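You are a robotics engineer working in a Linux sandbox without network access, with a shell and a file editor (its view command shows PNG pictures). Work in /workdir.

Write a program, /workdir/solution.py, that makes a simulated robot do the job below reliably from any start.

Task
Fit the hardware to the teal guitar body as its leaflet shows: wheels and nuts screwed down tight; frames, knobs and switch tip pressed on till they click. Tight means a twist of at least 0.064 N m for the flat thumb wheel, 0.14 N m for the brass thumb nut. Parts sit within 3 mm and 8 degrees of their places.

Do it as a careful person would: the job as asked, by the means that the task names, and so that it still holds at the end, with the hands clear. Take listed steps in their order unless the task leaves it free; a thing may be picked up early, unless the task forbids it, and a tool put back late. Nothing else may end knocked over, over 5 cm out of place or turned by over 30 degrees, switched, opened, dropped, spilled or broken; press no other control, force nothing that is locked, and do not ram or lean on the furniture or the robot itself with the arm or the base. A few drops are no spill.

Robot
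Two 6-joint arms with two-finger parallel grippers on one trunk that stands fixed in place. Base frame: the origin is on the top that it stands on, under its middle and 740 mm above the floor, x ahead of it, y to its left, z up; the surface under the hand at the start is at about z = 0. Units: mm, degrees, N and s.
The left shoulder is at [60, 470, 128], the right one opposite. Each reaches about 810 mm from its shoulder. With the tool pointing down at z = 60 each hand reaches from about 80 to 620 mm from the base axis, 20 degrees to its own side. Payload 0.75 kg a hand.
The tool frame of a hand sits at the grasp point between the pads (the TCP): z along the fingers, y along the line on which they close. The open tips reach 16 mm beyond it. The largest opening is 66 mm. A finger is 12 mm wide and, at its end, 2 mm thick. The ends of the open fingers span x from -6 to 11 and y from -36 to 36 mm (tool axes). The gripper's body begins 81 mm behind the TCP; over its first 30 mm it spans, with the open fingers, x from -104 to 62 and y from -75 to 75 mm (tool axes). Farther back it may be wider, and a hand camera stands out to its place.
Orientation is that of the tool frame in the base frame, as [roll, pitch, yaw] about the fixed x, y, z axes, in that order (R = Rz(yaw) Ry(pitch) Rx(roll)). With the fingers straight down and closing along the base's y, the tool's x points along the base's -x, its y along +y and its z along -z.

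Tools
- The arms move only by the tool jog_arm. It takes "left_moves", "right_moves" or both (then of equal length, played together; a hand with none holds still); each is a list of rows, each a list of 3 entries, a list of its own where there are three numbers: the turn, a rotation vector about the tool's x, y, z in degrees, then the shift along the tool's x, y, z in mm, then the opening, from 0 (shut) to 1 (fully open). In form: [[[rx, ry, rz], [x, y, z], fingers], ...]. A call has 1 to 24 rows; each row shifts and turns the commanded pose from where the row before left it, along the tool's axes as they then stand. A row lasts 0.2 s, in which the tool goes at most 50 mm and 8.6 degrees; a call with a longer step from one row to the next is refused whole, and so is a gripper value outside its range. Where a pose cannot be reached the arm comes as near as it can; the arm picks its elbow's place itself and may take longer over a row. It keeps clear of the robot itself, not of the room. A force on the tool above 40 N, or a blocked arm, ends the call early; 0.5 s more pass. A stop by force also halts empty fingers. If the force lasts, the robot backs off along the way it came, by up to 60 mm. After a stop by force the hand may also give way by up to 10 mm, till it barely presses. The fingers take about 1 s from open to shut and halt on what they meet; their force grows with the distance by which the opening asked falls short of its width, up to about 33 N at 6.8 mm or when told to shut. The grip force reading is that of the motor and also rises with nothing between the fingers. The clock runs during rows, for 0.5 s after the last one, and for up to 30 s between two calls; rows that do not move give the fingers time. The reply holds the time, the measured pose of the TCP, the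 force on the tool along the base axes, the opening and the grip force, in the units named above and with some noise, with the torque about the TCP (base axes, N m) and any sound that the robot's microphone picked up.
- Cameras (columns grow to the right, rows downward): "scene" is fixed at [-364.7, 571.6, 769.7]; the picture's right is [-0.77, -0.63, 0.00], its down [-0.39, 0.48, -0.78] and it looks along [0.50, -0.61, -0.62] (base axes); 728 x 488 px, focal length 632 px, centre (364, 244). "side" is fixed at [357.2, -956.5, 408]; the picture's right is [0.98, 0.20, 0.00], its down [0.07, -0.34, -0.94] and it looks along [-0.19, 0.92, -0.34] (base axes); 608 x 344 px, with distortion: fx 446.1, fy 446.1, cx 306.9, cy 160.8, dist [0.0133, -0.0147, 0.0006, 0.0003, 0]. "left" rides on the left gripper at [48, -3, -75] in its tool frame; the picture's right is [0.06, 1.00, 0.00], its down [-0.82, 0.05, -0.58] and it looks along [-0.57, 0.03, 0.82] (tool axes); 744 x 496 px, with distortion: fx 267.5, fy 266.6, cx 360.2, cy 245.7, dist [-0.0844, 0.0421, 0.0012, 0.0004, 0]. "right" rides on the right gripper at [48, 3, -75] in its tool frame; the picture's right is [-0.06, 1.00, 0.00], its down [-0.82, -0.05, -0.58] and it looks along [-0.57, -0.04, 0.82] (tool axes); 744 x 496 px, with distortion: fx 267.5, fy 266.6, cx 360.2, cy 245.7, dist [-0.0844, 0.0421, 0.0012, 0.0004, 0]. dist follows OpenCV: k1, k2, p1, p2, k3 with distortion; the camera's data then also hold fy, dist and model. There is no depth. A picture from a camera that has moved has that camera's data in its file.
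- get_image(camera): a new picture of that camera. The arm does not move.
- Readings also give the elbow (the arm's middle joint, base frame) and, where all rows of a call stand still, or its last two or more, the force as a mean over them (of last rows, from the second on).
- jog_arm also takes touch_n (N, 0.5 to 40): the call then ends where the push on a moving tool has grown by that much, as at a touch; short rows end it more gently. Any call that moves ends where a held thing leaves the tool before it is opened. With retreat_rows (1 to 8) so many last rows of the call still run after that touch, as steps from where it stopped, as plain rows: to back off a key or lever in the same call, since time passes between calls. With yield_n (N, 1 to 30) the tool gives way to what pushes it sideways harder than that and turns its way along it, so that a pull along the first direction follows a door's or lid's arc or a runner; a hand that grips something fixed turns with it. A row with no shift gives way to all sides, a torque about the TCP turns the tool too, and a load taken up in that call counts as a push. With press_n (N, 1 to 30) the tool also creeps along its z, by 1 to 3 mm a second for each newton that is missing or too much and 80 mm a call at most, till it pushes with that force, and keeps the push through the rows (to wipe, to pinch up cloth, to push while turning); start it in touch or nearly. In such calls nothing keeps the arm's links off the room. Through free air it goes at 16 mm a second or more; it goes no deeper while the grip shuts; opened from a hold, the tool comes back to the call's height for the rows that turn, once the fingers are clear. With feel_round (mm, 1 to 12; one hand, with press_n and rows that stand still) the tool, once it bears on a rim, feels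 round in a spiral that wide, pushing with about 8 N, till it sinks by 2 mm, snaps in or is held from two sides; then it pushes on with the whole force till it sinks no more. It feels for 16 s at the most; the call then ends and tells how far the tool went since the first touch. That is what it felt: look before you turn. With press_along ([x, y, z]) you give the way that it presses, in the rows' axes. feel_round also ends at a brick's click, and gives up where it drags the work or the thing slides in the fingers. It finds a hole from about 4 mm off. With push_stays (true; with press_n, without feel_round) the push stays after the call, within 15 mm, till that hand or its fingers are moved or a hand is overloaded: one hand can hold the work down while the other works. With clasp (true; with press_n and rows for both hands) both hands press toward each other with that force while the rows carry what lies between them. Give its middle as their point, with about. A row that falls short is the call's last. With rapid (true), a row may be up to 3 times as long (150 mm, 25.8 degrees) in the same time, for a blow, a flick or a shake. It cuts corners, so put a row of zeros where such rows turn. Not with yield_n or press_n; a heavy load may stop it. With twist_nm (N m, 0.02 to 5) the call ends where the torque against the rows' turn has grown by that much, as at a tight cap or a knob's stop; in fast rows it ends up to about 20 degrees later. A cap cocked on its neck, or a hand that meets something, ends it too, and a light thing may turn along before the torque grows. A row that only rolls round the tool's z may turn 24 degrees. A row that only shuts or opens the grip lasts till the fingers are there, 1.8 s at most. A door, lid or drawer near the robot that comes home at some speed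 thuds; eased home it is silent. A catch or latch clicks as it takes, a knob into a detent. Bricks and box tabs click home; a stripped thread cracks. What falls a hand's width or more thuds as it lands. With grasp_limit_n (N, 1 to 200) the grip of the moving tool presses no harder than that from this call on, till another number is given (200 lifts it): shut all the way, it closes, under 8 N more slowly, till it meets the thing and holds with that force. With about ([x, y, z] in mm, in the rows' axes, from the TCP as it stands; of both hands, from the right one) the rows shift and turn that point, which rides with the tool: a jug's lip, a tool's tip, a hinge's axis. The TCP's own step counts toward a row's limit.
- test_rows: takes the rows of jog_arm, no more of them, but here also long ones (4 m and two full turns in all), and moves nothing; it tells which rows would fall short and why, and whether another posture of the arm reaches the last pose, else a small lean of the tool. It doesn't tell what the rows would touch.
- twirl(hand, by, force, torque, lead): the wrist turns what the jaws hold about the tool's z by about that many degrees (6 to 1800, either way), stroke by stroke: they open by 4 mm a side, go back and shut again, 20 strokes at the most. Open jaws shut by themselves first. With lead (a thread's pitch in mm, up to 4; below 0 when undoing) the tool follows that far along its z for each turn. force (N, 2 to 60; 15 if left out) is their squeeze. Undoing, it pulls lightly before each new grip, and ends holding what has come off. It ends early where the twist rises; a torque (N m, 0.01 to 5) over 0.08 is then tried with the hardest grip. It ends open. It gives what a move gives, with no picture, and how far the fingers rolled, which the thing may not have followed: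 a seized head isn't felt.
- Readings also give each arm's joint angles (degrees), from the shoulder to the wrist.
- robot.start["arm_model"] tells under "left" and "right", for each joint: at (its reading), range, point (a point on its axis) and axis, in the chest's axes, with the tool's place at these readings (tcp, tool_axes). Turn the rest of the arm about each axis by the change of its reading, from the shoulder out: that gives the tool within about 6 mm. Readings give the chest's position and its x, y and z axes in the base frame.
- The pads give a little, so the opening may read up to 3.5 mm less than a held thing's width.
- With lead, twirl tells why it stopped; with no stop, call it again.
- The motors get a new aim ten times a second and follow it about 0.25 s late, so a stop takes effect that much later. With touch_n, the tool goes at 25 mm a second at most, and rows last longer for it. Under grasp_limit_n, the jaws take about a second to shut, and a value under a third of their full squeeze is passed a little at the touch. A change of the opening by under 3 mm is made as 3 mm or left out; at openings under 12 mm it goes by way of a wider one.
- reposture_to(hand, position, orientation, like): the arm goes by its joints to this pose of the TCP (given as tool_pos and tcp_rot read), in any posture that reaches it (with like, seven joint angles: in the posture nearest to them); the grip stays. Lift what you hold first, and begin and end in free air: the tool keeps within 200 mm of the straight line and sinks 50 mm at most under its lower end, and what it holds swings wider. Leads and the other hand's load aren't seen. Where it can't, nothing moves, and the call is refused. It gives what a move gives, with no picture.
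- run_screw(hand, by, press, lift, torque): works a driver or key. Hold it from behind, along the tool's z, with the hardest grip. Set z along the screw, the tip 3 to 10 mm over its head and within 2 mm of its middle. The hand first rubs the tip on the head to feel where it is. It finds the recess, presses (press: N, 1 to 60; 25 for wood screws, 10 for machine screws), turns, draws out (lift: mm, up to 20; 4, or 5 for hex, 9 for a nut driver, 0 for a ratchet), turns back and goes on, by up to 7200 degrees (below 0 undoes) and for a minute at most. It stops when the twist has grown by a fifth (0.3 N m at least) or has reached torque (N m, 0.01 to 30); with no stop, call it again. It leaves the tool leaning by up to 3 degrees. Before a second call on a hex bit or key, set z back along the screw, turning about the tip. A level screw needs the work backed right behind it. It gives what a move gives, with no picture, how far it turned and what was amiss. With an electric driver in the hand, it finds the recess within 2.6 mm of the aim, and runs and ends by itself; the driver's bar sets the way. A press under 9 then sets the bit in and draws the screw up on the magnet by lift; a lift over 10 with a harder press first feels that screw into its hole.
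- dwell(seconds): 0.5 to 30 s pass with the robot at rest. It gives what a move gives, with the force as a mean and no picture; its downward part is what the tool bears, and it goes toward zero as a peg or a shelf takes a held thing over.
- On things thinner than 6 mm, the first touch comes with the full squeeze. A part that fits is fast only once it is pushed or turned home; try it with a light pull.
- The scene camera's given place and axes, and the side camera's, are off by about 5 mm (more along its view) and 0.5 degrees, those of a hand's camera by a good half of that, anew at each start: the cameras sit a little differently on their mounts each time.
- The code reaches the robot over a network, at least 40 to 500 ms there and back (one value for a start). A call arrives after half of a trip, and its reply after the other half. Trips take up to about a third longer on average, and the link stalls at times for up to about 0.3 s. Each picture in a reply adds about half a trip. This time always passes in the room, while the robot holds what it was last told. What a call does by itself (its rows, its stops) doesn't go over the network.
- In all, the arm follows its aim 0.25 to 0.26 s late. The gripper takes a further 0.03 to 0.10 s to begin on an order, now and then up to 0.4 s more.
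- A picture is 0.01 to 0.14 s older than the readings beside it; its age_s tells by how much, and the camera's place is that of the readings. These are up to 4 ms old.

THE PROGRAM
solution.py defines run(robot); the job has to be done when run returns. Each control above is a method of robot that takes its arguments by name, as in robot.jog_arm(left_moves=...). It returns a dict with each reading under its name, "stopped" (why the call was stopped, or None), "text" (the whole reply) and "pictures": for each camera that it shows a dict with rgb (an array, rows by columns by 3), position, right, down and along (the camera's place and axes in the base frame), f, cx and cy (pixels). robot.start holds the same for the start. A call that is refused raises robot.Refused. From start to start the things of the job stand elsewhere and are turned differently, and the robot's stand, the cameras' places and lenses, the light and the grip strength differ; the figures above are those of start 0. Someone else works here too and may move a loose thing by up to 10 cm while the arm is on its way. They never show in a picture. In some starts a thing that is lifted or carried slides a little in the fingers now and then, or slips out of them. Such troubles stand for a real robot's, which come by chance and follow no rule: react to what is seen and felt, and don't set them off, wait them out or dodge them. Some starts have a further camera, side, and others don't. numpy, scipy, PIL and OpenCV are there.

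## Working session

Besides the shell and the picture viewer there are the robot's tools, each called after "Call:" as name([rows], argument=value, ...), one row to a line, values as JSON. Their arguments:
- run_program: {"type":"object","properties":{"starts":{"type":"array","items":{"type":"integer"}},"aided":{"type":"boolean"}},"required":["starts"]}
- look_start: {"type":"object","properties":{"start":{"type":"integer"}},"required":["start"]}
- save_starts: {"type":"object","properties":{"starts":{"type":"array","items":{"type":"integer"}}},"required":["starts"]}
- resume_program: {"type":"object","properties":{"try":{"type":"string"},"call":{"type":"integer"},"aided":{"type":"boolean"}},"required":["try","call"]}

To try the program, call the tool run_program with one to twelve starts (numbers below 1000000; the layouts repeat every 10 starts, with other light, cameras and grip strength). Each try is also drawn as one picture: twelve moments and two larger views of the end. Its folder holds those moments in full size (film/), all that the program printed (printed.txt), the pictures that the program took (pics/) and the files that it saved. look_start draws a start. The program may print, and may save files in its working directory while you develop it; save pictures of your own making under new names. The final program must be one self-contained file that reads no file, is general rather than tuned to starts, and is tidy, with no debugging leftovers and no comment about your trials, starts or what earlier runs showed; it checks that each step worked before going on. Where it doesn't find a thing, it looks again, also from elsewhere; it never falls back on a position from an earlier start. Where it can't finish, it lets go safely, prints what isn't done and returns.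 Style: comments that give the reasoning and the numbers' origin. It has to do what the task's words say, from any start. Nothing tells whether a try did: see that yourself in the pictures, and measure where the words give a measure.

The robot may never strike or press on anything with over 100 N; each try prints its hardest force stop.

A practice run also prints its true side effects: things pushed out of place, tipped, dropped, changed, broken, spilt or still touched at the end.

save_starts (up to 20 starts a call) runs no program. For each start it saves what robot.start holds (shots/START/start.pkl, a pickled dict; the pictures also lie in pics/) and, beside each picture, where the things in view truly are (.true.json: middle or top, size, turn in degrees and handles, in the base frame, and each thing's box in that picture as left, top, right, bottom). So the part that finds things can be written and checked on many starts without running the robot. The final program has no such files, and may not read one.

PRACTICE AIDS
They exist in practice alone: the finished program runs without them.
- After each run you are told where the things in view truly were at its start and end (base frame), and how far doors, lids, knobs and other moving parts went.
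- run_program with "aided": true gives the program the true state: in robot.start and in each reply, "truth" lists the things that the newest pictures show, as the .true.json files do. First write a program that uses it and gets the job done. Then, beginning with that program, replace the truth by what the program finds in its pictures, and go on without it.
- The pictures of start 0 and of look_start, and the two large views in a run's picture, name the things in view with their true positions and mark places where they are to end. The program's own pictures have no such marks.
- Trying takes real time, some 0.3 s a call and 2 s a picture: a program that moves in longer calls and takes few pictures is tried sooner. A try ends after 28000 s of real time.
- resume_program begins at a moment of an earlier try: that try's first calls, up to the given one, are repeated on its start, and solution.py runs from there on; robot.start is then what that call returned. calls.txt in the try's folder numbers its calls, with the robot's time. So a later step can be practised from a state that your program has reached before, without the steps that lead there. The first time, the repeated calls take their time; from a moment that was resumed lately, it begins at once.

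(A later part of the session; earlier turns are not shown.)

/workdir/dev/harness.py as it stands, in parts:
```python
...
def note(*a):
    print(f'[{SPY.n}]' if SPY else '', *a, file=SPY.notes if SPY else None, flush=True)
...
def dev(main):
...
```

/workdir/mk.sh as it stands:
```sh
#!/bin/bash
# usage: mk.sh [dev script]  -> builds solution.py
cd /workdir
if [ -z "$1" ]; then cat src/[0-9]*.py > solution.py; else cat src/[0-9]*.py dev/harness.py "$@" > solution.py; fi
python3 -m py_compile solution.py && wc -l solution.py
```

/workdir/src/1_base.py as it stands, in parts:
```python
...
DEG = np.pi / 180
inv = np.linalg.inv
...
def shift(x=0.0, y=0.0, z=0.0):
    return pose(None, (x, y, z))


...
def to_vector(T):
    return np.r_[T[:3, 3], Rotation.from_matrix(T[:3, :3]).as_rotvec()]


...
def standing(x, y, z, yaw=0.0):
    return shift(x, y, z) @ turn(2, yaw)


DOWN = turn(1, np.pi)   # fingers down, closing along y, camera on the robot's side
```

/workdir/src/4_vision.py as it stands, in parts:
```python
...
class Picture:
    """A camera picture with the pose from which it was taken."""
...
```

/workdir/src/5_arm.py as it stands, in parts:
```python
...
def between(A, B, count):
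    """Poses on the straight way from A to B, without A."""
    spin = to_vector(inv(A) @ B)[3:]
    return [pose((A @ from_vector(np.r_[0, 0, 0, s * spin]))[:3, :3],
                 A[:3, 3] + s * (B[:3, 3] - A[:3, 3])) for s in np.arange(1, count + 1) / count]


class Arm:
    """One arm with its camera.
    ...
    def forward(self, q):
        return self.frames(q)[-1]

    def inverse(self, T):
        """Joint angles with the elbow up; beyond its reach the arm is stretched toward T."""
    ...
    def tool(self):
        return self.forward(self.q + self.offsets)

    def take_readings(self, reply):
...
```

```bash
cd /workdir && cut -c1-900 runs/007_start0/notes.txt
```

```text
[2] [313.2, -331.9, 325.2] [-179.6, -0.8, -179.9] [ 267.2 -327.9  401.7] [ 561.8  -39.7 -826.3]
[4] [313.2, -331.9, 325.2] [-179.6, -0.8, -179.9] [ 267.2 -327.9  401.7] [ 561.7  -39.7 -826.4]
[6] [313.2, -331.9, 325.2] [-179.6, -0.8, -179.9] [ 267.2 -328.   401.7] [ 561.7  -39.7 -826.4]
[8] [313.2, -331.9, 325.2] [-179.6, -0.8, -179.9] [ 267.2 -328.   401.7] [ 561.7  -39.7 -826.4]
[10] [313.2, -332.0, 325.2] [-179.7, -0.8, -179.9] [ 267.2 -328.   401.7] [ 561.6  -39.7 -826.4]
[10] left 0.9647887323943662 (1.18 2.10 -0.41|0.17 0.20 0.04)
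[10] right 0.9791666666666666 (-1.39 -1.25 -1.02|0.03 -0.04 -0.02)
[10] scene body (338.0 -72.0 42.0|0.0 0.0 2.5)
[11] arrive (0.94 0.36 2.14|0.50 0.80 -0.10)
[12] right 0 (-1.68 20.66 1.38|1.88 1.29 -3.81) [0.98 0.98 0.98 0.98 0.98 0.98 0.98 0.98 0.98] 650
[12]      (343.3 -63.9 41.9|0.0 0.0 -1.4) [-0.   -0.14  0.1  -2.15  0.73  0.03]
[13] arrive (-2.16 -2.03 1.16|0.27 -0.21 -0.15)
[14] right 1 (0.67 0.47 0.19|0.02 0.18 -0.06) [0.96] 778
[14]      (342.6 -64.8 41.8|-0.0 -0.0 -0.7) [ 0.   -0.45  0.59 -2.27  0.47 -0.62]
[15] arrive (-1.11 0.55 5.40|0.90 0.22 -0.16)
[16] right 2 (-1.05 -0.01 0.30|0.10 -0.29 -0.00) [0.95] 579
[16]      (339.0 -67.1 42.1|0.0 0.0 -0.2) [ 0.   -1.04  1.35 -2.18  0.39 -1.13]
[17] arrive (0.64 1.37 -0.86|-0.35 -0.23 0.10)
[18] right 3 (0.16 -0.14 0.85|0.06 -0.01 0.00) [0.98] 519
[18]      (340.9 -65.5 42.0|-0.0 -0.0 -0.5) [-0.   -0.59  0.75 -2.2   0.55 -0.85]
[19] arrive (0.06 -0.58 1.00|0.38 -0.04 0.03)
[20] right 4 (0.98 0.31 -0.78|-0.23 0.09 0.01) [0.98] 374
[20]      (341.3 -65.2 41.3|0.0 -0.0 -0.5) [ 0.   -0.56  0.84 -2.22  0.37 -0.87]
[21] settle 0 0 [-1.57 -1.13 -0.74] [ 0.05 -0.13  0.35  0.03  0.05 -0.21] [-0.97  1.   -1.    0.45  0.51  1.  ]
[22] settle 0 1 [0.31 0.07 0.05] [-0.09  0.09 -0.14  0.15  0.12  0.11] [-0.65  0.84 -0.66 -1.   -1.    0.62]
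[23] settle 0 2 [ 1.42 -0.11 -0.51] [-0.05  0.07 -0.01 -0.24 -0.24  0.17] [ 0.97 -0.93  0.82  1.    1.   -1.  ]
[24] settle 0 3 [ 0.92 -0.31 -0.42] [-0.05  0.05  0.01 -0.15 -0.12  0.13] [ 1.   -1.    0.79  1.    1.   -1.  ]
[25] settle 0 4 [-0.46 -0.32 -0.43] [ 0.05  0.03  0.04 -0.06  0.09 -0.29] [ 0.84 -1.    0.69  1.    0.08 -0.05]
[26] settle 1 0 [-1.33  0.92 -1.21] [ 0.06  0.23 -0.11  0.35  0.17 -0.23] [ 0.64 -1.    1.   -1.   -1.    1.  ]
[27] settle 1 1 [-0.32  0.22  0.11] [ 0.03  0.08 -0.15  0.05  0.22  0.05] [-0.91 -1.    1.   -1.   -1.    0.84]
[28] settle 1 2 [ 0.67 -0.36  0.62] [ 0.   -0.12  0.06 -0.23 -0.11 -0.  ] [-0.92 -0.78  0.86  1.    0.1  -0.79]
[29] settle 1 3 [ 0.36 -0.27  0.71] [-0.   -0.14  0.07 -0.13 -0.09 -0.04] [-0.91  1.   -0.97  1.    1.   -0.64]
[30] settle 1 4 [0.45 0.03 0.79] [-0.04 -0.15  0.07 -0.01 -0.17 -0.12] [-0.77  1.   -1.    1.    1.    1.  ]
[31] settle 2 0 [-1.14 -0.06  1.08] [ 0.04 -0.15  0.02  0.17  0.22 -0.08] [-0.93  1.   -1.   -0.66 -1.   -0.52]
[32] settle 2 1 [-0.26  0.85  1.06] [ 0.01 -0.18  0.06  0.21 -0.2  -0.05] [-0.95  1.   -1.   -1.    1.    0.95]
[33] settle 2 2 [ 0.24 -0.16 -1.08] [-0.06  0.18 -0.06  0.05  0.05 -0.15] [-0.74  0.67 -0.86 -1.    0.49  1.  ]
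[34] settle 2 3 [-0.03 -1.06 -1.04] [-0.    0.19 -0.08 -0.19  0.33  0.29] [ 0.81 -1.    0.98  0.92 -1.    0.02]
[35] settle 2 4 [ 0.56 -0.04 -1.05] [ 0.05  0.14 -0.   -0.25 -0.11  0.35] [ 0.63 -1.    0.98  1.    0.12 -1.  ]
[36] settle 3 0 [-0.2   1.5   0.09] [ 0.06  0.12 -0.2   0.2  -0.02 -0.48] [-1.   -1.   -0.33 -0.97  0.97  0.6 ]
[37] settle 3 1 [0.29 1.4  0.28] [-0.    0.08 -0.18  0.2  -0.11 -0.15] [-1. -1.  1. -1.  1.  1.]
[38] settle 3 2 [-0.19 -0.81  0.03] [-0.02  0.03 -0.05 -0.06  0.29 -0.07] [-0.92 -1.    1.   -0.37 -1.    1.  ]
[39] settle 3 3 [-0.2  -0.71  0.12] [-0.02 -0.03  0.03 -0.05  0.16  0.33] [ 0.86 -0.94  0.93  1.   -1.   -0.1 ]
[40] settle 3 4 [0.8  0.7  0.51] [-0.01  0.07 -0.2  -0.02 -0.01  0.32] [ 0.9   0.68 -0.31  1.   -0.89 -1.  ]
[41] settle 4 0 [ 1.22  1.2  -0.5 ] [-0.03  0.13 -0.1   0.01 -0.36 -0.32] [ 1.   -1.    1.    0.88  1.    0.07]
[42] settle 4 1 [-0.07 -0.02 -0.8 ] [-0.02  0.09  0.03  0.07 -0.03 -0.33] [ 1.   -1.    0.94  0.19  1.    1.  ]
[43] settle 4 2 [-0.37 -0.32 -0.2 ] [-0.02 -0.04  0.1   0.06  0.    0.18] [ 1.   -0.93 -1.   -1.    0.98  0.38]
[44] settle 4 3 [0.03 0.59 0.09] [ 0.05 -0.07  0.1  -0.01 -0.27  0.16] [ 0.82  0.94 -1.   -0.92  1.   -1.  ]
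[45] settle 4 4 [ 0.04 -0.61  0.32] [ 0.01 -0.07  0.04 -0.14  0.08 -0.12] [-0.82  1.   -1.    0.52  0.17 -0.59]
[46] settle 5 0 [-0.18  0.5   2.89] [ 0.07 -0.2  -0.27 -0.02  0.34 -0.19] [-1.    1.   -0.35  1.   -1.    1.  ]
[47] settle 5 1 [0.78 0.6  1.08] [-0.07 -0.1  -0.07  0.11 -0.16  0.01] [-0.74  1.    0.97 -0.09  0.61  0.97]
[48] settle 5 2 [ 0.68  0.3  -0.1 ] [-0.07  0.1  -0.14  0.07  0.    0.23] [ 1.    0.81  1.   -1.    0.79  0.21]
[49] settle 5 3 [-0.37  0.71 -0.07] [ 0.16  0.09 -0.13 -0.15  0.09  0.03] [ 0.43 -0.97  1.    0.45 -0.07 -0.91]
[50] settle 5 4 [-0.68  0.71  0.02] [ 0.14  0.06 -0.1  -0.04  0.1  -0.11] [-1.   -1.    1.    1.   -1.   -0.53]
[51] settle 6 0 [ 0.37 -1.06 -1.48] [-0.14  0.15  0.06  0.04  0.05  0.07] [-0.48 -1.    0.85  0.57 -1.    0.58]
[52] settle 6 1 [ 0.68 -0.55 -1.17] [-0.09  0.17 -0.03 -0.05  0.01  0.05] [ 1.   -1.   -0.73 -0.3  -1.   -0.95]
[53] settle 6 2 [ 0.86 -0.04 -0.01] [-0.09 -0.12  0.19  0.01 -0.41  0.01] [ 1.   -0.78  0.36  0.73  1.   -1.  ]
[54] settle 6 3 [-1.03 -0.76  0.08] [-0.03 -0.18  0.26  0.17 -0.    0.03] [ 1.    1.   -1.   -0.96  1.   -1.  ]
[55] settle 6 4 [-0.3   0.05  1.3 ] [ 0.05 -0.12 -0.08 -0.03  0.17 -0.32] [ 0.84  1.   -0.82 -0.69 -0.69  0.06]
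[56] settle 7 0 [-0.22 -1.36  0.01] [-0.08 -0.24  0.36 -0.03 -0.16 -0.45] [ 1.  1. -1.  1.  1.  1.]
[57] settle 7 1 [-0.09  1.15 -0.29] [ 0.03  0.21 -0.26  0.16  0.12  0.12] [ 0.88  0.62 -0.37 -0.62 -0.21  0.61]
[58] settle 7 2 [ 1.21  0.66 -0.06] [-0.01  0.2  -0.29 -0.14  0.04  0.07] [-0.78 -1.    1.    0.6  -1.   -1.  ]
[59] settle 7 3 [-0.19 -0.65 -2.04] [ 0.04  0.16  0.17 -0.17 -0.09  0.12] [-0.92 -1.    0.6   1.   -0.12 -1.  ]
[60] settle 7 4 [-1.2   0.04 -0.49] [ 0.02  0.07 -0.01  0.25  0.22 -0.02] [-0.98 -1.   -0.77 -1.   -1.   -0.92]
[61]   < test_rows {} STOP:None right hand would fall short: row 1 (row 1: the arm would meet the robot's body; short by 79.0 mm and 15.0 degrees; no clear posture reaches the last pose from here; it does with the tool turned by [1.0, 30.0, 1.0] degrees about the base axes)
[61] {'stopped': None, 'text': "right hand would fall short: row 1 (row 1: the arm would meet the robot's body; short by 79.0 mm and 15.0 degrees; no clear posture reaches the last pose from here; it does with the tool turned by [1.0, 30.0, 1.0] degrees about the base axes)", 'right hand would fall short': "row 1 (row 1: the arm would meet the robot's body; short by 79.0 mm and 15.0 degrees; no clear posture reaches the last pose from here; it does with the tool turned by [1.0, 30.0, 1.0] degrees about the base axes)", 'truth': [{'name': 'silver pickup', 'centre': [85.0, 195.0, 17.0], 'size': [38.0, 70.0, 34.0], 'yaw': 68.0, 'tilt': 0, 'foot_top_z': [0.0, 34.0]}, {'name': 'black pickup', 'centre': [299.0, 231.0, 17.0], 'size': [38.0, 70.0, 34.0], 'yaw': -29.0, 'tilt': 0, 'foot_top_z': [0.0, 34.0]}, {'name': 'silver bridge', 'centre': [535.0, -346.0, 7.0], 'size': [14.0, 90.0, 14.0], 'yaw
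[62]   < test_rows {} STOP:None every row is in reach
[62] {'stopped': None, 'text': 'every row is in reach', 'every row is in reach': '', 'truth': [{'name': 'silver pickup', 'centre': [85.0, 195.0, 17.0], 'size': [38.0, 70.0, 34.0], 'yaw': 68.0, 'tilt': 0, 'foot_top_z': [0.0, 34.0]}, {'name': 'black pickup', 'centre': [299.0, 231.0, 17.0], 'size': [38.0, 70.0, 34.0], 'yaw': -29.0, 'tilt': 0, 'foot_top_z': [0.0, 34.0]}, {'name': 'silver bridge', 'centre': [535.0, -346.0, 7.0], 'size': [14.0, 90.0, 14.0], 'yaw': 93.0, 'tilt': 0, 'foot_top_z': [0.0, 14.0]}, {'name': 'black tailpiece', 'centre': [77.0, -309.0, 6.0], 'size': [19.0, 104.0, 12.0], 'yaw': -106.0, 'tilt': 0, 'foot_top_z': [0.0, 12.0]}, {'name': 'black switch ring', 'centre': [432.0, 236.0, 16.0], 'size': [35.0, 35.0, 3.0], 'yaw': -91.0, 'tilt': 0, 'foot_top_z': [14.0, 17.0]}, {'name': 'white pickguard', 'centre': [432.0, 341.0, 16.0], 'size': [100.0, 41.0, 3.0], 'yaw': -91.0, 'tilt
[64] arrive (1.04 -0.08 6.29|-1.00 0.50 0.20)
[65] left 0 (4.18 4.99 -0.41|-0.01 -1.68 1.13) [0.94 0.94 0.94 0.94 0.94 0.94 0.94 0.94 0.94] 638
[65]      (334.0 -60.1 41.3|0.0 -0.0 0.6) [-0.07 -0.1  -0.06 -1.42  1.04 -0.09]
[66] arrive (-2.70 -1.20 0.78|-0.06 0.18 0.06)
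[67] left 1 (-0.49 -0.47 0.83|-0.06 0.03 0.08) [0.91] 757
[67]      (336.5 -61.6 41.2|-0.0 -0.0 0.2) [ 0.2   0.62 -1.15 -1.38  1.42  0.59]
[68] arrive (-3.56 -1.06 4.85|-0.30 -0.09 0.01)
[69] left 2 (0.20 0.02 -0.16|0.11 0.15 0.01) [0.92] 517
[69]      (336.8 -61.8 41.2|-0.0 -0.0 0.2) [ 0.19  0.61 -1.13 -1.34  1.35  0.61]
[70] arrive (0.83 -1.30 -1.30|0.13 0.04 -0.13)
[71] left 3 (0.14 -0.36 -0.20|0.03 -0.09 0.03) [0.89] 475
[71]      (337.1 -61.5 41.1|-0.0 -0.0 0.1) [ 0.27  0.58 -1.06 -1.36  1.31  0.76]
[72] arrive (0.17 0.97 1.61|0.09 0.11 0.20)
[73] left 4 (-0.32 0.06 0.64|-0.14 0.08 0.00) [0.86] 404
[73]      (337.0 -61.1 41.2|-0.0 -0.0 0.1) [ 0.3   0.55 -1.01 -1.36  1.32  0.81]
[74] settle 0 0 [-0.8   0.47  2.54] [-0.07 -0.21 -0.12  0.06  0.4   0.13] [ 1.    1.   -0.52 -1.   -1.   -1.  ]
[75] settle 0 1 [-0.69  0.25 -0.34] [ 0.04  0.1  -0.11 -0.24  0.28 -0.11] [ 0.85  0.82  1.    1.   -1.   -0.62]
[76] settle 0 2 [ 1.12 -1.23 -0.6 ] [ 0.    0.14 -0.13  0.07 -0.33 -0.12] [-0.81 -1.    1.    0.28  1.    1.  ]
[77] settle 0 3 [ 0.02 -0.64 -0.77] [ 0.02  0.13 -0.08 -0.14 -0.08  0.04] [-0.87 -1.    1.    0.57  1.    0.88]
[78] settle 0 4 [ 0.31 -0.13 -0.78] [-0.    0.15 -0.12  0.06  0.04 -0.01] [-0.86 -1.    1.    0.15  0.6  -0.76]
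[79] settle 1 0 [-1.03  0.37  0.42] [-0.1  -0.14  0.15  0.08  0.08 -0.11] [-0.48  1.   -1.   -1.    0.01 -0.44]
[80] settle 1 1 [-0.02 -2.42  2.01] [-0.06 -0.08 -0.24 -0.21 -0.29 -0.03] [ 1.    1.   -0.42  1.    1.    0.9 ]
[81] settle 1 2 [-0.54  0.07  1.54] [ 0.   -0.06 -0.2  -0.13  0.34  0.14] [ 0.99  1.    1.    1.   -1.    0.45]
[82] settle 1 3 [-0.12  0.06 -0.37] [ 0.04 -0.03  0.12 -0.13 -0.1   0.16] [ 0.84  1.    0.72  1.    0.04 -1.  ]
[83] settle 1 4 [ 0.27  0.57 -0.88] [ 0.03  0.02  0.13  0.07 -0.06  0.12] [-0.91  0.96 -1.    0.27  1.   -1.  ]
[84] settle 2 0 [-0.71  0.43 -0.3 ] [-0.11 -0.08  0.21  0.18 -0.02 -0.22] [ 1.    1.   -1.   -1.    1.   -0.26]
[85] settle 2 1 [ 0.19 -0.16  0.6 ] [-0.02  0.04 -0.18  0.08  0.14 -0.22] [ 1.    0.93 -0.57 -1.   -0.41  1.  ]
[86] settle 2 2 [ 1.29 -0.37  0.5 ] [ 0.15  0.05 -0.18 -0.12 -0.08  0.08] [ 0.48 -0.89  1.    0.25  0.02  0.74]
[87] settle 2 3 [ 1.3   0.52 -0.61] [ 0.12 -0.01  0.14  0.08 -0.23 -0.08] [-1.   -0.87  0.68  0.02  1.   -0.53]
[88] settle 2 4 [ 0.18  1.52 -0.37] [ 0.12  0.05 -0.02 -0.04  0.36 -0.05] [-1.   -0.97 -0.75 -0.44 -1.    0.98]
[89] settle 3 0 [-0.95 -0.1   1.19] [-0.16 -0.15  0.03  0.17  0.11  0.14] [-0.43  1.   -0.86 -0.91 -1.    0.52]
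[90] settle 3 1 [-1.45 -0.8   1.  ] [-0.17 -0.15  0.06 -0.03 -0.03  0.15] [ 1.    1.   -1.   -0.62 -0.68 -1.  ]
[91] settle 3 2 [-0.15 -0.1  -1.3 ] [-0.05  0.29 -0.25  0.07  0.26 -0.13] [ 1.    0.48 -0.4   0.13 -1.   -0.56]
[92] settle 3 3 [ 0.26 -0.9  -1.1 ] [ 0.02  0.24 -0.21 -0.13 -0.04 -0.05] [ 0.93 -1.    1.    0.48 -0.57  0.95]
[93] settle 3 4 [-0.25  0.29 -1.9 ] [-0.03  0.21 -0.01  0.07  0.09 -0.12] [-0.69 -1.    1.    0.13 -0.08  1.  ]
[94] settle 4 0 [ 0.3   0.86 -1.9 ] [ 0.09 -0.09  0.52 -0.03 -0.44  0.1 ] [-1.   -0.84 -0.24 -0.53  1.    0.67]
[95] settle 4 1 [-1.31  1.76 -1.69] [-0.08 -0.14  0.57  0.17 -0.03 -0.19] [-0.7   1.   -1.   -0.88  1.   -0.16]
[96] settle 4 2 [-0.33 -0.7   3.6 ] [-0.06 -0.09 -0.54 -0.02  0.52 -0.13] [ 1.    1.    0.28 -0.65 -1.    1.  ]
[97] settle 4 3 [ 1.89 -2.49  3.16] [ 0.03 -0.02 -0.57 -0.01 -0.22  0.05] [0.88 1.   1.   0.9  1.   0.84]
[98] settle 4 4 [ 0.09  0.37 -1.  ] [ 0.04 -0.04  0.27 -0.03 -0.23  0.06] [-0.95  1.    0.37  1.    1.   -0.98]
[99] settle 5 0 [-1.36  1.19 -1.08] [-0.08  0.03  0.16  0.06  0.3  -0.06] [ 1.    0.95 -1.    0.38 -1.    1.  ]
[100] settle 5 1 [-0.25 -0.1  -0.91] [-0.06  0.01  0.16  0.07 -0.18  0.05] [ 1.   -0.81 -1.   -1.    0.8   0.84]
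[101] settle 5 2 [-0.35 -0.1  -0.5 ] [-0.03 -0.02  0.13 -0.03 -0.12 -0.01] [ 1.   -0.78 -1.   -0.72  1.   -0.77]
[102] settle 5 3 [1.74 0.51 1.69] [ 0.17  0.06 -0.44  0.07  0.36  0.08] [ 0.41  0.69  0.04  0.1  -1.   -1.  ]
[103] settle 5 4 [ 1.75 -0.69  1.58] [ 0.13  0.06 -0.41 -0.02  0.04 -0.05] [-1.   -0.91  1.   -0.59 -1.   -0.84]
[104] settle 6 0 [ 1.65  0.24 -1.51] [ 0.18  0.12  0.09 -0.02 -0.31 -0.01] [-1.   -1.    0.79  1.    1.   -0.81]
[105] settle 6 1 [-0.75 -0.06 -1.4 ] [-0.06  0.03  0.21 -0.03 -0.15 -0.05] [-0.77 -1.   -1.    1.    1.   -0.65]
[106] settle 6 2 [-0.75 -0.16 -0.59] [-0.03 -0.06  0.22 -0.13 -0.18  0.3 ] [ 0.91 -0.89 -1.    1.    1.   -0.21]
[107] settle 6 3 [-0.58  0.36  2.51] [-0.06  0.02 -0.52  0.06  0.79  0.17] [ 1.    0.76  0.24  0.37 -1.   -1.  ]
[108] settle 6 4 [ 0.84 -1.63  2.57] [-0.05 -0.06 -0.38  0.08 -0.06  0.16] [ 1.   -0.69  1.   -1.   -0.35 -1.  ]
[109] settle 7 0 [-0.68 -0.81 -3.58] [-0.06  0.35  0.08 -0.13 -0.24 -0.24] [ 1.   -1.    0.81  0.29  1.   -0.2 ]
[110] settle 7 1 [ 0.12 -0.01  0.7 ] [-0.06 -0.17  0.17  0.18 -0.2  -0.29] [ 1.   -0.69 -1.   -1.    1.    1.  ]
[111] settle 7 2 [ 0.22 -0.61  0.61] [-0.01 -0.12  0.1  -0.02 -0.29 -0.1 ] [ 1.    1.   -1.   -0.81  1.    1.  ]
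[112] settle 7 3 [-0.39  1.28  1.04] [ 0.05 -0.18  0.12 -0.03  0.25  0.07] [ 0.81  1.   -1.    1.   -1.    0.77]
[113] settle 7 4 [0.51 0.19 2.52] [ 0.07 -0.15 -0.23 -0.03  0.26  0.09] [-1.    1.   -0.45  1.   -1.   -1.  ]
[114]   < test_rows {} STOP:None left hand would fall short: row 1 (row 1: the arm would meet the robot's body; short by 76.0 mm and 17.0 degrees; no clear posture reaches the last pose from here; it does with the tool turned by [-21.0, 21.0, -2.0] degrees about the base axes)
[114] {'stopped': None, 'text': "left hand would fall short: row 1 (row 1: the arm would meet the robot's body; short by 76.0 mm and 17.0 degrees; no clear posture reaches the last pose from here; it does with the tool turned by [-21.0, 21.0, -2.0] degrees about the base axes)", 'left hand would fall short': "row 1 (row 1: the arm would meet the robot's body; short by 76.0 mm and 17.0 degrees; no clear posture reaches the last pose from here; it does with the tool turned by [-21.0, 21.0, -2.0] degrees about the base axes)", 'truth': [{'name': 'silver pickup', 'centre': [85.0, 195.0, 17.0], 'size': [38.0, 70.0, 34.0], 'yaw': 68.0, 'tilt': 0, 'foot_top_z': [0.0, 34.0]}, {'name': 'black pickup', 'centre': [299.0, 231.0, 17.0], 'size': [38.0, 70.0, 34.0], 'yaw': -29.0, 'tilt': 0, 'foot_top_z': [0.0, 34.0]}, {'name': 'silver bridge', 'centre': [535.0, -346.0, 7.0], 'size': [14.0, 90.0, 14.0],
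[115]   < test_rows {} STOP:None every row is in reach
[115] {'stopped': None, 'text': 'every row is in reach', 'every row is in reach': '', 'truth': [{'name': 'silver pickup', 'centre': [85.0, 195.0, 17.0], 'size': [38.0, 70.0, 34.0], 'yaw': 68.0, 'tilt': 0, 'foot_top_z': [0.0, 34.0]}, {'name': 'black pickup', 'centre': [299.0, 231.0, 17.0], 'size': [38.0, 70.0, 34.0], 'yaw': -29.0, 'tilt': 0, 'foot_top_z': [0.0, 34.0]}, {'name': 'silver bridge', 'centre': [535.0, -346.0, 7.0], 'size': [14.0, 90.0, 14.0], 'yaw': 93.0, 'tilt': 0, 'foot_top_z': [0.0, 14.0]}, {'name': 'black tailpiece', 'centre': [77.0, -309.0, 6.0], 'size': [19.0, 104.0, 12.0], 'yaw': -106.0, 'tilt': 0, 'foot_top_z': [0.0, 12.0]}, {'name': 'black switch ring', 'centre': [432.0, 236.0, 16.0], 'size': [35.0, 35.0, 3.0], 'yaw': -91.0, 'tilt': 0, 'foot_top_z': [14.0, 17.0]}, {'name': 'white pickguard', 'centre': [432.0, 341.0, 16.0], 'size': [100.0, 41.0, 3.0], 'yaw': -91.0, 'til
[116] real 42 cpu 2
```

```bash
cd /workdir && cat > dev/x2.py <<'E'
def main(robot):
    arm = Arm(robot, 'right')
    cmd = [arm.tool]
    def play(poses, rest=1, **k):
        rows = []
        for P in poses:
            s = to_vector(inv(cmd[0]) @ P); rows.append([list(s[3:] / DEG), list(s[:3]), 1.0]); cmd[0] = P
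        rows += [[[0, 0, 0], [0, 0, 0], 1.0]] * rest
        arm.take_readings(robot.jog_arm(right_moves=rows, **k))
    def rep(tag, T): note(tag, arm.tool[:3, 3] - T[:3, 3], (arm.q - arm.inverse(T)) / DEG)
    for base in (standing(370, -110, 85, 1.0) @ DOWN, standing(250, -190, 85, 0.3) @ DOWN):
        play(between(cmd[0], base, 14))
        back = np.array([0.9, -1.9, -1.2, .5, 3.1, 0.9]) * DEG
        def come(T, n=3, rest=1):
            A = arm.forward(arm.inverse(T) + back)
            play([A, A] + between(A, T, n), rest)
        for i in range(3): come(base); rep('repeat', base)
        for i in range(2): come(base, rest=4); rep('repeat rest4', base)
        for i in range(2): come(base, 6); rep('repeat slow', base)
        for ax in (0, 1):
            for d in (.2, .4, .7, 1., 2., -.5):
                T = shift(*(np.eye(3)[ax] * d)) @ base; come(T); rep(f'off {ax} {d}', T)
        come(base)
        for i in range(1, 11):
            T = shift(z=-i * .7) @ base; play([T]); rep(f'down {i*.7:.1f}', T)
        come(base)
        for i in range(1, 5):
            T = shift(z=-i * 3) @ base; play([T]); rep(f'down {i*3}', T)
        come(base)
        for i in range(1, 4):
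            T = shift(z=-i * 4) @ base; play(between(cmd[0], T, 4), touch_n=10); rep(f'down touch {i*4}', T)
        come(base)
        for i in range(1, 13):
            T = shift(x=i * .4) @ base; play([T]); rep(f'x {i*.4:.1f}', T)
run = dev(main)
E
./mk.sh dev/x2.py
```

```text
783 solution.py
```

Call:
run_program(starts=[0], aided=true)

```text
start 0: the program ran to its end; ended at 164 s after 106 calls; force stops 0; side effects: none; picture: runs/008_start0/film.png
truly, at the start (base frame, mm): silver pickup middle [85.0, 195.0, 17.0], turned 68.0 degrees; black pickup middle [299.0, 231.0, 17.0], turned -29.0 degrees; silver bridge middle [535.0, -346.0, 7.0], turned 93.0 degrees; black tailpiece middle [77.0, -309.0, 6.0], turned -106.0 degrees; black switch ring middle [432.0, 236.0, 16.0], turned -91.0 degrees; white pickguard middle [432.0, 341.0, 16.0], turned -91.0 degrees; cream pickup frame middle [195.0, 278.0, 5.0], turned -61.0 degrees; cream pickup frame middle [315.0, 328.0, 5.0], turned -68.0 degrees; flat thumb wheel middle [363.0, -298.0, 15.0], turned -94.0 degrees; brass thumb nut middle [266.0, -422.0, 6.0], turned -98.0 degrees; flat thumb wheel middle [418.0, -302.0, 15.0], turned -94.0 degrees; brass thumb nut middle [332.0, -426.0, 12.0], turned 137.0 degrees; gold guitar knob middle [191.0, -454.0, 8.0], turned -104.0 degrees; gold guitar knob middle [245.0, -258.0, 8.0], turned -179.0 degrees; black guitar knob middle [138.0, -103.0, 8.0], turned 57.0 degrees; black guitar knob middle [520.0, -270.0, 8.0], turned 73.0 degrees
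truly, at the end (base frame, mm): silver pickup middle [85.0, 195.0, 17.0], turned 68.0 degrees; black pickup middle [299.0, 231.0, 17.0], turned -29.0 degrees; silver bridge middle [535.0, -346.0, 7.0], turned 93.0 degrees; black tailpiece middle [77.0, -309.0, 6.0], turned -106.0 degrees; black switch ring middle [432.0, 236.0, 16.0], turned -91.0 degrees; white pickguard middle [432.0, 341.0, 16.0], turned -91.0 degrees; cream pickup frame middle [195.0, 278.0, 5.0], turned -61.0 degrees; cream pickup frame middle [315.0, 328.0, 5.0], turned -68.0 degrees; flat thumb wheel middle [363.0, -298.0, 15.0], turned -94.0 degrees; brass thumb nut middle [266.0, -422.0, 6.0], turned -98.0 degrees; flat thumb wheel middle [418.0, -302.0, 15.0], turned -94.0 degrees; brass thumb nut middle [332.0, -426.0, 12.0], turned 137.0 degrees; gold guitar knob middle [191.0, -454.0, 8.0], turned -104.0 degrees; gold guitar knob middle [245.0, -258.0, 8.0], turned -179.0 degrees; black guitar knob middle [138.0, -103.0, 8.0], turned 57.0 degrees; black guitar knob middle [520.0, -270.0, 8.0], turned 73.0 degrees
```

```bash
cd /workdir && cut -c1-200 runs/008_start0/notes.txt
```

```text
[2] repeat [-0.6  1.5  3.6] [ 0.29 -0.22 -0.36 -0.28  0.33  0.26]
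[3] repeat [-0.9  1.7  3.3] [ 0.29 -0.2  -0.32 -0.18  0.3   0.23]
[4] repeat [-0.1  1.7  3.3] [ 0.21 -0.1  -0.49 -0.18  0.37  0.16]
[5] repeat rest4 [-0.2  2.6  2. ] [ 0.35  0.22 -0.76 -0.31  0.5   0.33]
[6] repeat rest4 [-1.1  2.6  3.2] [ 0.41 -0.16 -0.37 -0.27  0.19  0.38]
[7] repeat slow [-0.3  2.3  4.9] [ 0.27 -0.19 -0.66 -0.16  0.52  0.11]
[8] repeat slow [-1.   3.2  4.5] [ 0.41 -0.06 -0.8  -0.18  0.63  0.66]
[9] off 0 0.2 [-0.7  3.7  4.4] [ 0.45 -0.15 -0.63 -0.24  0.24  0.71]
[10] off 0 0.4 [-0.6  3.   4.1] [ 0.41  0.04 -0.89 -0.3   0.71  0.68]
[11] off 0 0.7 [0.  3.5 4.7] [ 0.34  0.04 -0.99 -0.16  0.63  0.58]
[12] off 0 1.0 [0.4 3.2 4.8] [ 0.28  0.04 -1.01 -0.16  0.65  0.52]
[13] off 0 2.0 [0.1 3.3 4.8] [ 0.36  0.01 -0.96 -0.27  0.62  0.73]
[14] off 0 -0.5 [-0.7  2.8  3.8] [ 0.39 -0.12 -0.56 -0.27  0.34  0.56]
[15] off 1 0.2 [-0.7  3.7  4.6] [ 0.46 -0.03 -0.87 -0.27  0.56  0.63]
[16] off 1 0.4 [-1.3  3.   4.7] [ 0.46 -0.21 -0.59 -0.27  0.46  0.53]
[17] off 1 0.7 [-1.   2.8  3.2] [ 0.43  0.01 -0.66 -0.3   0.51  0.41]
[18] off 1 1.0 [-0.5  3.   5.4] [ 0.39 -0.15 -0.83 -0.27  0.64  0.36]
[19] off 1 2.0 [-0.2  2.9  5.4] [ 0.36  0.01 -1.09 -0.29  0.94  0.34]
[20] off 1 -0.5 [-1.1  2.9  4.7] [ 0.44 -0.14 -0.71 -0.28  0.61  0.41]
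[22] down 0.7 [-0.5  3.2  5.7] [ 0.44 -0.21 -0.78 -0.36  0.54  0.43]
[23] down 1.4 [-0.2  3.3  4.9] [ 0.42 -0.12 -0.78 -0.36  0.45  0.42]
[24] down 2.1 [-0.8  2.4  3.9] [ 0.37 -0.13 -0.56 -0.28  0.45  0.35]
[25] down 2.8 [-0.8  2.3  4.1] [ 0.41 -0.17 -0.54 -0.39  0.45  0.41]
[26] down 3.5 [-0.5  2.2  4.4] [ 0.37 -0.23 -0.5  -0.37  0.37  0.37]
[27] down 4.2 [-0.7  2.4  4.3] [ 0.4  -0.22 -0.49 -0.37  0.36  0.4 ]
[28] down 4.9 [-0.6  2.4  4.5] [ 0.39 -0.29 -0.42 -0.36  0.26  0.39]
[29] down 5.6 [-0.3  2.5  5. ] [ 0.37 -0.27 -0.55 -0.36  0.37  0.37]
[30] down 6.3 [-0.3  2.4  5.3] [ 0.36 -0.3  -0.56 -0.36  0.41  0.36]
[31] down 7.0 [-0.2  2.2  5.6] [ 0.33 -0.34 -0.56 -0.36  0.45  0.34]
[33] down 3 [-0.4  3.1  5.5] [ 0.39 -0.14 -0.87 -0.27  0.67  0.36]
[34] down 6 [0.1 3.  6.1] [ 0.34 -0.06 -1.11 -0.28  0.94  0.31]
[35] down 9 [-0.6  2.7  5.5] [ 0.38 -0.17 -0.82 -0.28  0.75  0.36]
[36] down 12 [-0.1  2.8  5.7] [ 0.34 -0.18 -0.84 -0.27  0.68  0.31]
[38] down touch 4 [-1.1  2.6  5.4] [ 0.41 -0.36 -0.48 -0.25  0.4   0.38]
[39] down touch 8 [-0.7  2.8  6. ] [ 0.39 -0.33 -0.65 -0.25  0.55  0.36]
[40] down touch 12 [-0.8  2.5  5.5] [ 0.37 -0.37 -0.49 -0.26  0.42  0.35]
[42] x 0.4 [-1.7  2.1  4.9] [ 0.42 -0.47 -0.19 -0.25  0.23  0.39]
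[43] x 0.8 [-2.1  2.   4.7] [ 0.46 -0.46 -0.17 -0.27  0.3   0.43]
[44] x 1.2 [-2.5  1.7  3.5] [ 0.48 -0.42  0.   -0.28  0.18  0.45]
[45] x 1.6 [-2.1  1.   2.4] [ 0.35 -0.27 -0.03 -0.21  0.27  0.31]
[46] x 2.0 [-2.4  1.   2.3] [ 0.38 -0.3   0.05 -0.21  0.23  0.33]
[47] x 2.4 [-2.7  1.   2.3] [ 0.45 -0.35  0.12 -0.31  0.19  0.43]
[48] x 2.8 [-3.4  0.5  2.1] [ 0.44 -0.36  0.18 -0.23  0.35  0.4 ]
[49] x 3.2 [-3.7  0.5  1.9] [ 0.47 -0.39  0.26 -0.23  0.29  0.43]
[50] x 3.6 [-2.8 -0.2  1. ] [ 0.34 -0.26  0.23 -0.25  0.3   0.3 ]
[51] x 4.0 [-3.1 -0.2  1.1] [ 0.37 -0.3   0.28 -0.25  0.29  0.33]
[52] x 4.4 [-3.3 -0.1  1.1] [ 0.39 -0.31  0.3  -0.25  0.28  0.36]
[53] x 4.8 [-3.6  0.   1.2] [ 0.42 -0.41  0.44 -0.24  0.14  0.38]
[55] repeat [-0.4  2.6  5.9] [ 0.52 -0.47 -0.67 -0.43  0.68  0.81]
[56] repeat [-0.8  2.3  5.4] [ 0.48 -0.41 -0.64 -0.28  0.74  0.7 ]
[57] repeat [-0.5  2.5  6. ] [ 0.52 -0.59 -0.54 -0.41  0.52  0.39]
[58] repeat rest4 [-0.9  3.2  5.1] [ 0.72 -0.45 -0.52 -0.57  0.35  0.77]
[59] repeat rest4 [-0.8  2.1  4.6] [ 0.58 -0.43 -0.44 -0.51  0.47  0.7 ]
[60] repeat slow [0.1 2.5 6.1] [ 0.44 -0.45 -0.73 -0.42  0.72  0.62]
[61] repeat slow [0.3 2.9 5.3] [ 0.29 -0.29 -0.77 -0.11  0.62  0.43]
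[62] off 0 0.2 [-0.2  3.3  5.2] [ 0.52 -0.33 -0.7  -0.34  0.5   0.76]
[63] off 0 0.4 [0.6 2.7 5. ] [ 0.47 -0.37 -0.6  -0.57  0.35  0.82]
[64] off 0 0.7 [0.6 3.5 5.3] [ 0.5  -0.24 -0.83 -0.49  0.53  0.52]
[65] off 0 1.0 [0.5 3.5 5.2] [ 0.53 -0.16 -0.92 -0.51  0.67  0.55]
[66] off 0 2.0 [0.9 3.5 5.8] [ 0.38 -0.24 -0.93 -0.33  0.64  0.42]
[67] off 0 -0.5 [0.7 3.7 5.4] [ 0.43 -0.2  -0.9  -0.34  0.58  0.57]
[68] off 1 0.2 [1.5 3.3 5.3] [ 0.28 -0.17 -0.92 -0.34  0.56  0.42]
[69] off 1 0.4 [1.1 3.7 4.7] [ 0.5  -0.07 -0.92 -0.59  0.51  0.85]
[70] off 1 0.7 [0.7 3.7 5.1] [ 0.59 -0.19 -0.85 -0.66  0.49  0.98]
[71] off 1 1.0 [0.8 4.8 4.4] [ 0.51 -0.03 -0.91 -0.33  0.27  0.84]
[72] off 1 2.0 [0.7 4.4 5. ] [ 0.62 -0.03 -1.03 -0.59  0.59  0.97]
[73] off 1 -0.5 [1.4 3.2 5.3] [ 0.54 -0.14 -0.96 -0.83  0.67  1.01]
[75] down 0.7 [1.5 4.1 5.1] [ 0.48 -0.01 -1.08 -0.58  0.61  0.63]
[76] down 1.4 [1.7 4.3 4.5] [ 0.47  0.08 -1.07 -0.58  0.51  0.63]
[77] down 2.1 [1.6 4.1 5. ] [ 0.51  0.04 -1.12 -0.67  0.67  0.71]
[78] down 2.8 [2.1 4.5 5.2] [ 0.47  0.04 -1.17 -0.66  0.57  0.66]
[79] down 3.5 [1.8 4.5 4.9] [ 0.51  0.03 -1.1  -0.66  0.51  0.71]
[80] down 4.2 [1.7 4.3 5.4] [ 0.51 -0.05 -1.1  -0.66  0.59  0.7 ]
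[81] down 4.9 [2.2 4.3 5. ] [ 0.4   0.07 -1.18 -0.59  0.62  0.56]
[82] down 5.6 [1.3 3.8 4.7] [ 0.52 -0.02 -0.99 -0.68  0.6   0.73]
[83] down 6.3 [1.4 3.9 5. ] [ 0.52 -0.03 -1.05 -0.68  0.66  0.73]
[84] down 7.0 [2.2 4.3 4.6] [ 0.44  0.06 -1.07 -0.66  0.46  0.64]
[86] down 3 [1.6 5.1 5. ] [ 0.55  0.05 -1.15 -0.57  0.47  0.8 ]
[87] down 6 [1.4 4.3 4.2] [ 0.5  -0.02 -0.89 -0.58  0.28  0.77]
[88] down 9 [1.7 5.  4.7] [ 0.53  0.06 -1.09 -0.58  0.42  0.8 ]
[89] down 12 [1.6 4.5 4.4] [ 0.49 -0.01 -0.95 -0.58  0.34  0.77]
[91] down touch 4 [1.8 4.4 4.8] [ 0.59  0.02 -1.06 -0.82  0.47  0.96]
[92] down touch 8 [1.7 3.8 5.3] [ 0.54 -0.14 -0.97 -0.83  0.54  0.93]
[93] down touch 12 [2.  4.1 5. ] [ 0.53 -0.05 -1.02 -0.83  0.51  0.93]
[95] x 0.4 [1.2 4.  4.1] [ 0.53  0.2  -1.14 -0.62  0.74  0.8 ]
[96] x 0.8 [1.3 3.6 3. ] [ 0.49  0.33 -1.07 -0.63  0.68  0.77]
[97] x 1.2 [0.9 3.5 2.9] [ 0.58  0.33 -1.04 -0.72  0.72  0.9 ]
[98] x 1.6 [0.9 2.9 2.4] [ 0.49  0.33 -0.94 -0.65  0.69  0.77]
[99] x 2.0 [0.6 2.9 2.4] [ 0.53  0.3  -0.9  -0.65  0.68  0.81]
[100] x 2.4 [0.3 2.9 2.4] [ 0.57  0.27 -0.86 -0.65  0.67  0.86]
[101] x 2.8 [-0.1  2.9  2.3] [ 0.63  0.24 -0.8  -0.65  0.64  0.91]
[102] x 3.2 [-0.3  2.6  1.7] [ 0.63  0.32 -0.77 -0.67  0.68  0.93]
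[103] x 3.6 [-0.6  2.7  1.7] [ 0.69  0.3  -0.75 -0.67  0.67  0.98]
[104] x 4.0 [-0.8  2.7  1.8] [ 0.71  0.27 -0.74 -0.67  0.68  0.91]
[105] x 4.4 [-0.2  2.1  1.7] [ 0.57  0.25 -0.69 -0.67  0.65  0.77]
[106] x 4.8 [-0.5  2.2  1.7] [ 0.62  0.24 -0.67 -0.67  0.65  0.82]
[106] real 37 cpu 0
```

```bash
cd /workdir && cat > tmp/ld.py <<'E'
import pickle,glob,sys,time,os
os.chdir('/workdir')
for f in sorted(glob.glob('src/[0-9]*.py')): exec(compile(open(f).read(),f,'exec'))
exec(open('dev/harness.py').read())
class FakeRobot:
    def __init__(s,n=0): s.start=pickle.load(open(f'shots/{n}/start.pkl','rb'))
def log(run): return pickle.load(open(glob.glob(f'runs/{run}*/log.pkl')[0],'rb'))
def kept(run): return pickle.load(open(glob.glob(f'runs/{run}*/kept.pkl')[0],'rb'))
def picof(k):
    p=Picture(k['data'],k['camera']);p.free=k['free'].astype(np.float32);p.tool=k['tool'];p.q=k['q'];return p
def mont(ims, cols, name='tmp/a.png'):
    h=max(i.shape[0] for i in ims); ww=max(i.shape[1] for i in ims)
    M=np.zeros(((len(ims)+cols-1)//cols*h,cols*ww,3),np.uint8)
    for k,i in enumerate(ims): M[k//cols*h:k//cols*h+i.shape[0],k%cols*ww:k%cols*ww+i.shape[1]]=i
    cv2.imwrite(name,M)
E
python3 - <<'E'
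exec(open('/workdir/tmp/ld.py').read())
arm=Arm(FakeRobot(),'right');prev=None
for n,name,k,r in log('008'):
    arm.take_readings(r)
    if 21<=n<=31 or 41<=n<=53 or 2<=n<=8: print(n,(arm.q-prev)/DEG/0.08789,r['right_joint angles'],r['right_tool_pos'],r['right_force'],r['right_moment'])
    prev=arm.q
print(r['text'])
E
```

```text
2 [  5.08   0.01 -10.7    0.42  -0.75  -1.87] [49.6, 26.4, 0.0, 79.5, -0.3, 74.0, -7.8] [369.4, -108.5, 88.6] [0.8, 0.7, 2.0] [-0.03, 0.09, -0.07]
3 [ 0.02  0.2   0.35  1.17 -0.39 -0.31] [49.6, 26.4, 0.0, 79.5, -0.2, 73.9, -7.8] [369.1, -108.3, 88.3] [-0.2, -0.3, 2.1] [0.01, 0.05, -0.08]
4 [-0.83  1.15 -1.89  0.    0.74 -0.84] [49.5, 26.5, 0.0, 79.3, -0.1, 74.0, -7.9] [369.9, -108.3, 88.3] [0.2, 0.3, 1.8] [0.0, 0.07, -0.05]
5 [ 1.51  3.61 -3.02 -1.5   1.52  1.91] [49.6, 26.8, 0.0, 79.2, -0.3, 74.0, -7.8] [369.8, -107.4, 87.0] [1.5, 1.4, 1.2] [-0.02, 0.1, -0.05]
6 [ 0.75 -4.33  4.44  0.47 -3.49  0.63] [49.7, 26.5, 0.0, 79.4, -0.3, 73.9, -7.7] [368.9, -107.4, 88.2] [0.3, 1.7, 2.1] [-0.03, 0.08, -0.08]
7 [-1.58 -0.32 -3.32  1.19  3.78 -3.06] [49.6, 26.4, 0.0, 79.2, -0.2, 74.1, -7.9] [369.7, -107.7, 89.9] [-0.2, 1.0, 2.7] [-0.03, 0.06, -0.06]
8 [ 1.6   1.53 -1.63 -0.19  1.24  6.2 ] [49.7, 26.5, 0.0, 79.1, -0.2, 74.2, -7.4] [369.0, -106.8, 89.5] [0.6, 0.9, 2.6] [-0.02, 0.08, -0.08]
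21 [ 0.5   0.75 -2.36 -0.86 -0.8   0.74] [49.7, 26.4, 0.0, 79.1, -0.3, 74.0, -7.7] [369.6, -106.6, 90.2] [0.7, 1.0, 1.3] [-0.03, 0.11, -0.05]
22 [-0.07 -0.36  1.04 -0.   -0.68 -0.07] [49.7, 26.4, 0.0, 79.2, -0.3, 74.0, -7.7] [369.5, -106.8, 90.0] [0.3, 0.4, 2.7] [-0.03, 0.07, -0.09]
23 [-0.22  1.53  0.87 -0.   -2.4  -0.21] [49.7, 26.5, 0.0, 79.3, -0.3, 73.8, -7.7] [369.8, -106.7, 88.5] [0.2, 1.1, 3.6] [0.02, 0.07, -0.09]
24 [-0.52  0.32  3.29  0.86 -1.21 -0.75] [49.7, 26.5, 0.0, 79.6, -0.3, 73.7, -7.7] [369.2, -107.6, 86.8] [1.3, 2.1, 2.5] [-0.01, 0.07, -0.1]
25 [ 0.38  0.05  1.06 -1.18 -1.25  0.72] [49.7, 26.6, 0.0, 79.7, -0.3, 73.5, -7.7] [369.2, -107.7, 86.3] [0.0, 0.9, 3.0] [-0.03, 0.06, -0.03]
26 [-0.47 -0.24  1.31  0.16 -2.2  -0.5 ] [49.7, 26.6, 0.0, 79.7, -0.3, 73.5, -7.7] [369.5, -107.8, 85.9] [0.5, 1.4, 1.6] [-0.05, 0.1, -0.05]
27 [ 0.39  0.57  0.88 -0.01 -1.44  0.4 ] [49.6, 26.6, 0.0, 79.8, -0.3, 73.3, -7.7] [369.3, -107.6, 85.1] [0.4, 1.9, 2.3] [-0.04, 0.07, -0.07]
28 [-0.17 -0.29  1.62  0.16 -2.46 -0.2 ] [49.6, 26.6, 0.0, 79.9, -0.3, 73.1, -7.7] [369.4, -107.6, 84.6] [0.4, 0.4, 2.1] [0.0, 0.06, -0.04]
29 [-0.22  0.72 -0.74  0.    0.02 -0.23] [49.6, 26.6, 0.0, 79.9, -0.3, 73.1, -7.7] [369.7, -107.5, 84.4] [-0.7, 0.9, 2.2] [-0.02, 0.08, -0.09]
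30 [-0.09  0.09  0.75 -0.   -0.85 -0.08] [49.6, 26.7, 0.0, 80.0, -0.3, 73.0, -7.7] [369.7, -107.6, 84.0] [-0.5, 1.4, 2.9] [-0.04, 0.06, -0.06]
31 [-0.28  0.07  0.79  0.   -0.86 -0.28] [49.6, 26.7, 0.0, 80.0, -0.4, 72.9, -7.7] [369.8, -107.8, 83.6] [-0.1, 0.2, 2.2] [-0.07, 0.09, -0.06]
41 [  0.15  -8.7  -12.16   0.03  20.86   0.06] [49.6, 26.2, 0.0, 79.5, -0.2, 73.9, -7.7] [368.8, -107.8, 90.2] [-0.1, 1.3, 3.3] [0.0, 0.05, -0.08]
42 [ 0.02 -0.13  0.88 -0.   -0.76  0.02] [49.6, 26.2, 0.0, 79.5, -0.2, 73.9, -7.7] [368.7, -107.9, 89.9] [-0.2, 1.2, 1.7] [-0.02, 0.07, -0.09]
43 [-0.02  0.72 -0.73 -0.16  1.14  0.01] [49.6, 26.2, 0.0, 79.6, -0.3, 73.9, -7.7] [368.7, -108.0, 89.7] [0.3, 1.3, 2.6] [-0.02, 0.08, -0.08]
44 [-0.2   1.01  1.05 -0.16 -0.93 -0.15] [49.6, 26.3, 0.0, 79.6, -0.3, 73.9, -7.7] [368.7, -108.3, 88.5] [-3.4, -3.1, 1.3] [0.09, 0.0, -0.07]
45 [-1.8   2.29 -1.29  0.86  1.4  -2.04] [49.5, 26.5, 0.0, 79.6, -0.3, 73.9, -7.9] [369.5, -109.0, 87.4] [-3.8, -3.8, 0.6] [0.07, -0.04, -0.09]
46 [-0.1   0.21 -0.11 -0.   -0.09 -0.1 ] [49.5, 26.5, 0.0, 79.6, -0.3, 73.9, -7.9] [369.6, -109.0, 87.3] [-3.2, -3.2, 0.3] [0.09, 0.0, -0.06]
47 [ 0.37  0.04 -0.06 -1.17 -0.13  0.69] [49.5, 26.5, 0.0, 79.5, -0.3, 73.9, -7.9] [369.7, -109.0, 87.3] [-3.0, -3.0, -0.1] [0.03, -0.01, -0.08]
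48 [-0.47  0.49 -0.35  0.85  2.27 -0.72] [49.5, 26.5, 0.0, 79.5, -0.3, 74.1, -7.9] [369.4, -109.5, 87.1] [-4.0, -5.1, 0.1] [0.04, -0.05, -0.06]
49 [-0.1   0.27  0.01 -0.   -0.28 -0.1 ] [49.5, 26.6, 0.0, 79.5, -0.3, 74.1, -7.9] [369.5, -109.5, 86.9] [-4.9, -5.8, -0.8] [0.09, -0.04, -0.1]
50 [-1.91  2.03 -1.32 -0.17  0.4  -1.86] [49.3, 26.7, 0.0, 79.4, -0.3, 74.2, -8.1] [370.8, -110.2, 86.0] [-6.1, -5.6, -1.4] [0.05, -0.01, -0.08]
51 [-0.1   0.08 -0.36 -0.    0.28 -0.1 ] [49.3, 26.7, 0.0, 79.4, -0.3, 74.2, -8.1] [370.9, -110.2, 86.1] [-6.1, -5.7, -0.3] [0.06, -0.03, -0.06]
52 [-0.12  0.46 -0.75 -0.    0.3  -0.12] [49.3, 26.8, 0.0, 79.3, -0.3, 74.2, -8.1] [371.1, -110.1, 86.1] [-3.6, -4.8, -0.2] [0.06, -0.03, -0.05]
53 [-0.08 -0.52  0.62  0.17 -1.23 -0.12] [49.3, 26.8, 0.0, 79.3, -0.3, 74.2, -8.1] [371.2, -110.0, 86.2] [-5.6, -4.2, -1.3] [0.07, -0.03, -0.07]
clock: 164.1
left_tool_pos: [394.1, 470.7, 201.3]
left_tcp_rot: [179.8, -1.2, 179.9]
left_force: [-0.1, -0.5, 0.9]
left_moment: [0.0, 0.01, 0.0]
left_width: 66.0
left_grasp_force: 0.1
left_joint angles: [0.0, -3.7, 0.0, 99.5, -0.2, 85.5, -0.1]
left_elbow: [100.1, 469.9, 430.9]
right_tool_pos: [254.3, -187.8, 86.7]
right_tcp_rot: [-179.4, 0.2, -162.7]
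right_force: [-3.0, -2.9, 0.3]
right_moment: [0.04, -0.04, -0.08]
right_width: 66.0
right_grasp_force: 0.0
right_joint angles: [55.8, 3.3, 0.0, 114.0, -0.7, 63.0, 38.8]
right_elbow: [103.1, -406.1, 424.0]
right joints allow a turn about the tool's z of: [130.0, -210.0]
chest position: [-0.1, -0.1, 127.9]
chest axes: [[1.0, 0.0, 0.0], [0.0, 1.0, 0.0], [0.0, 0.0, 1.0]]
```

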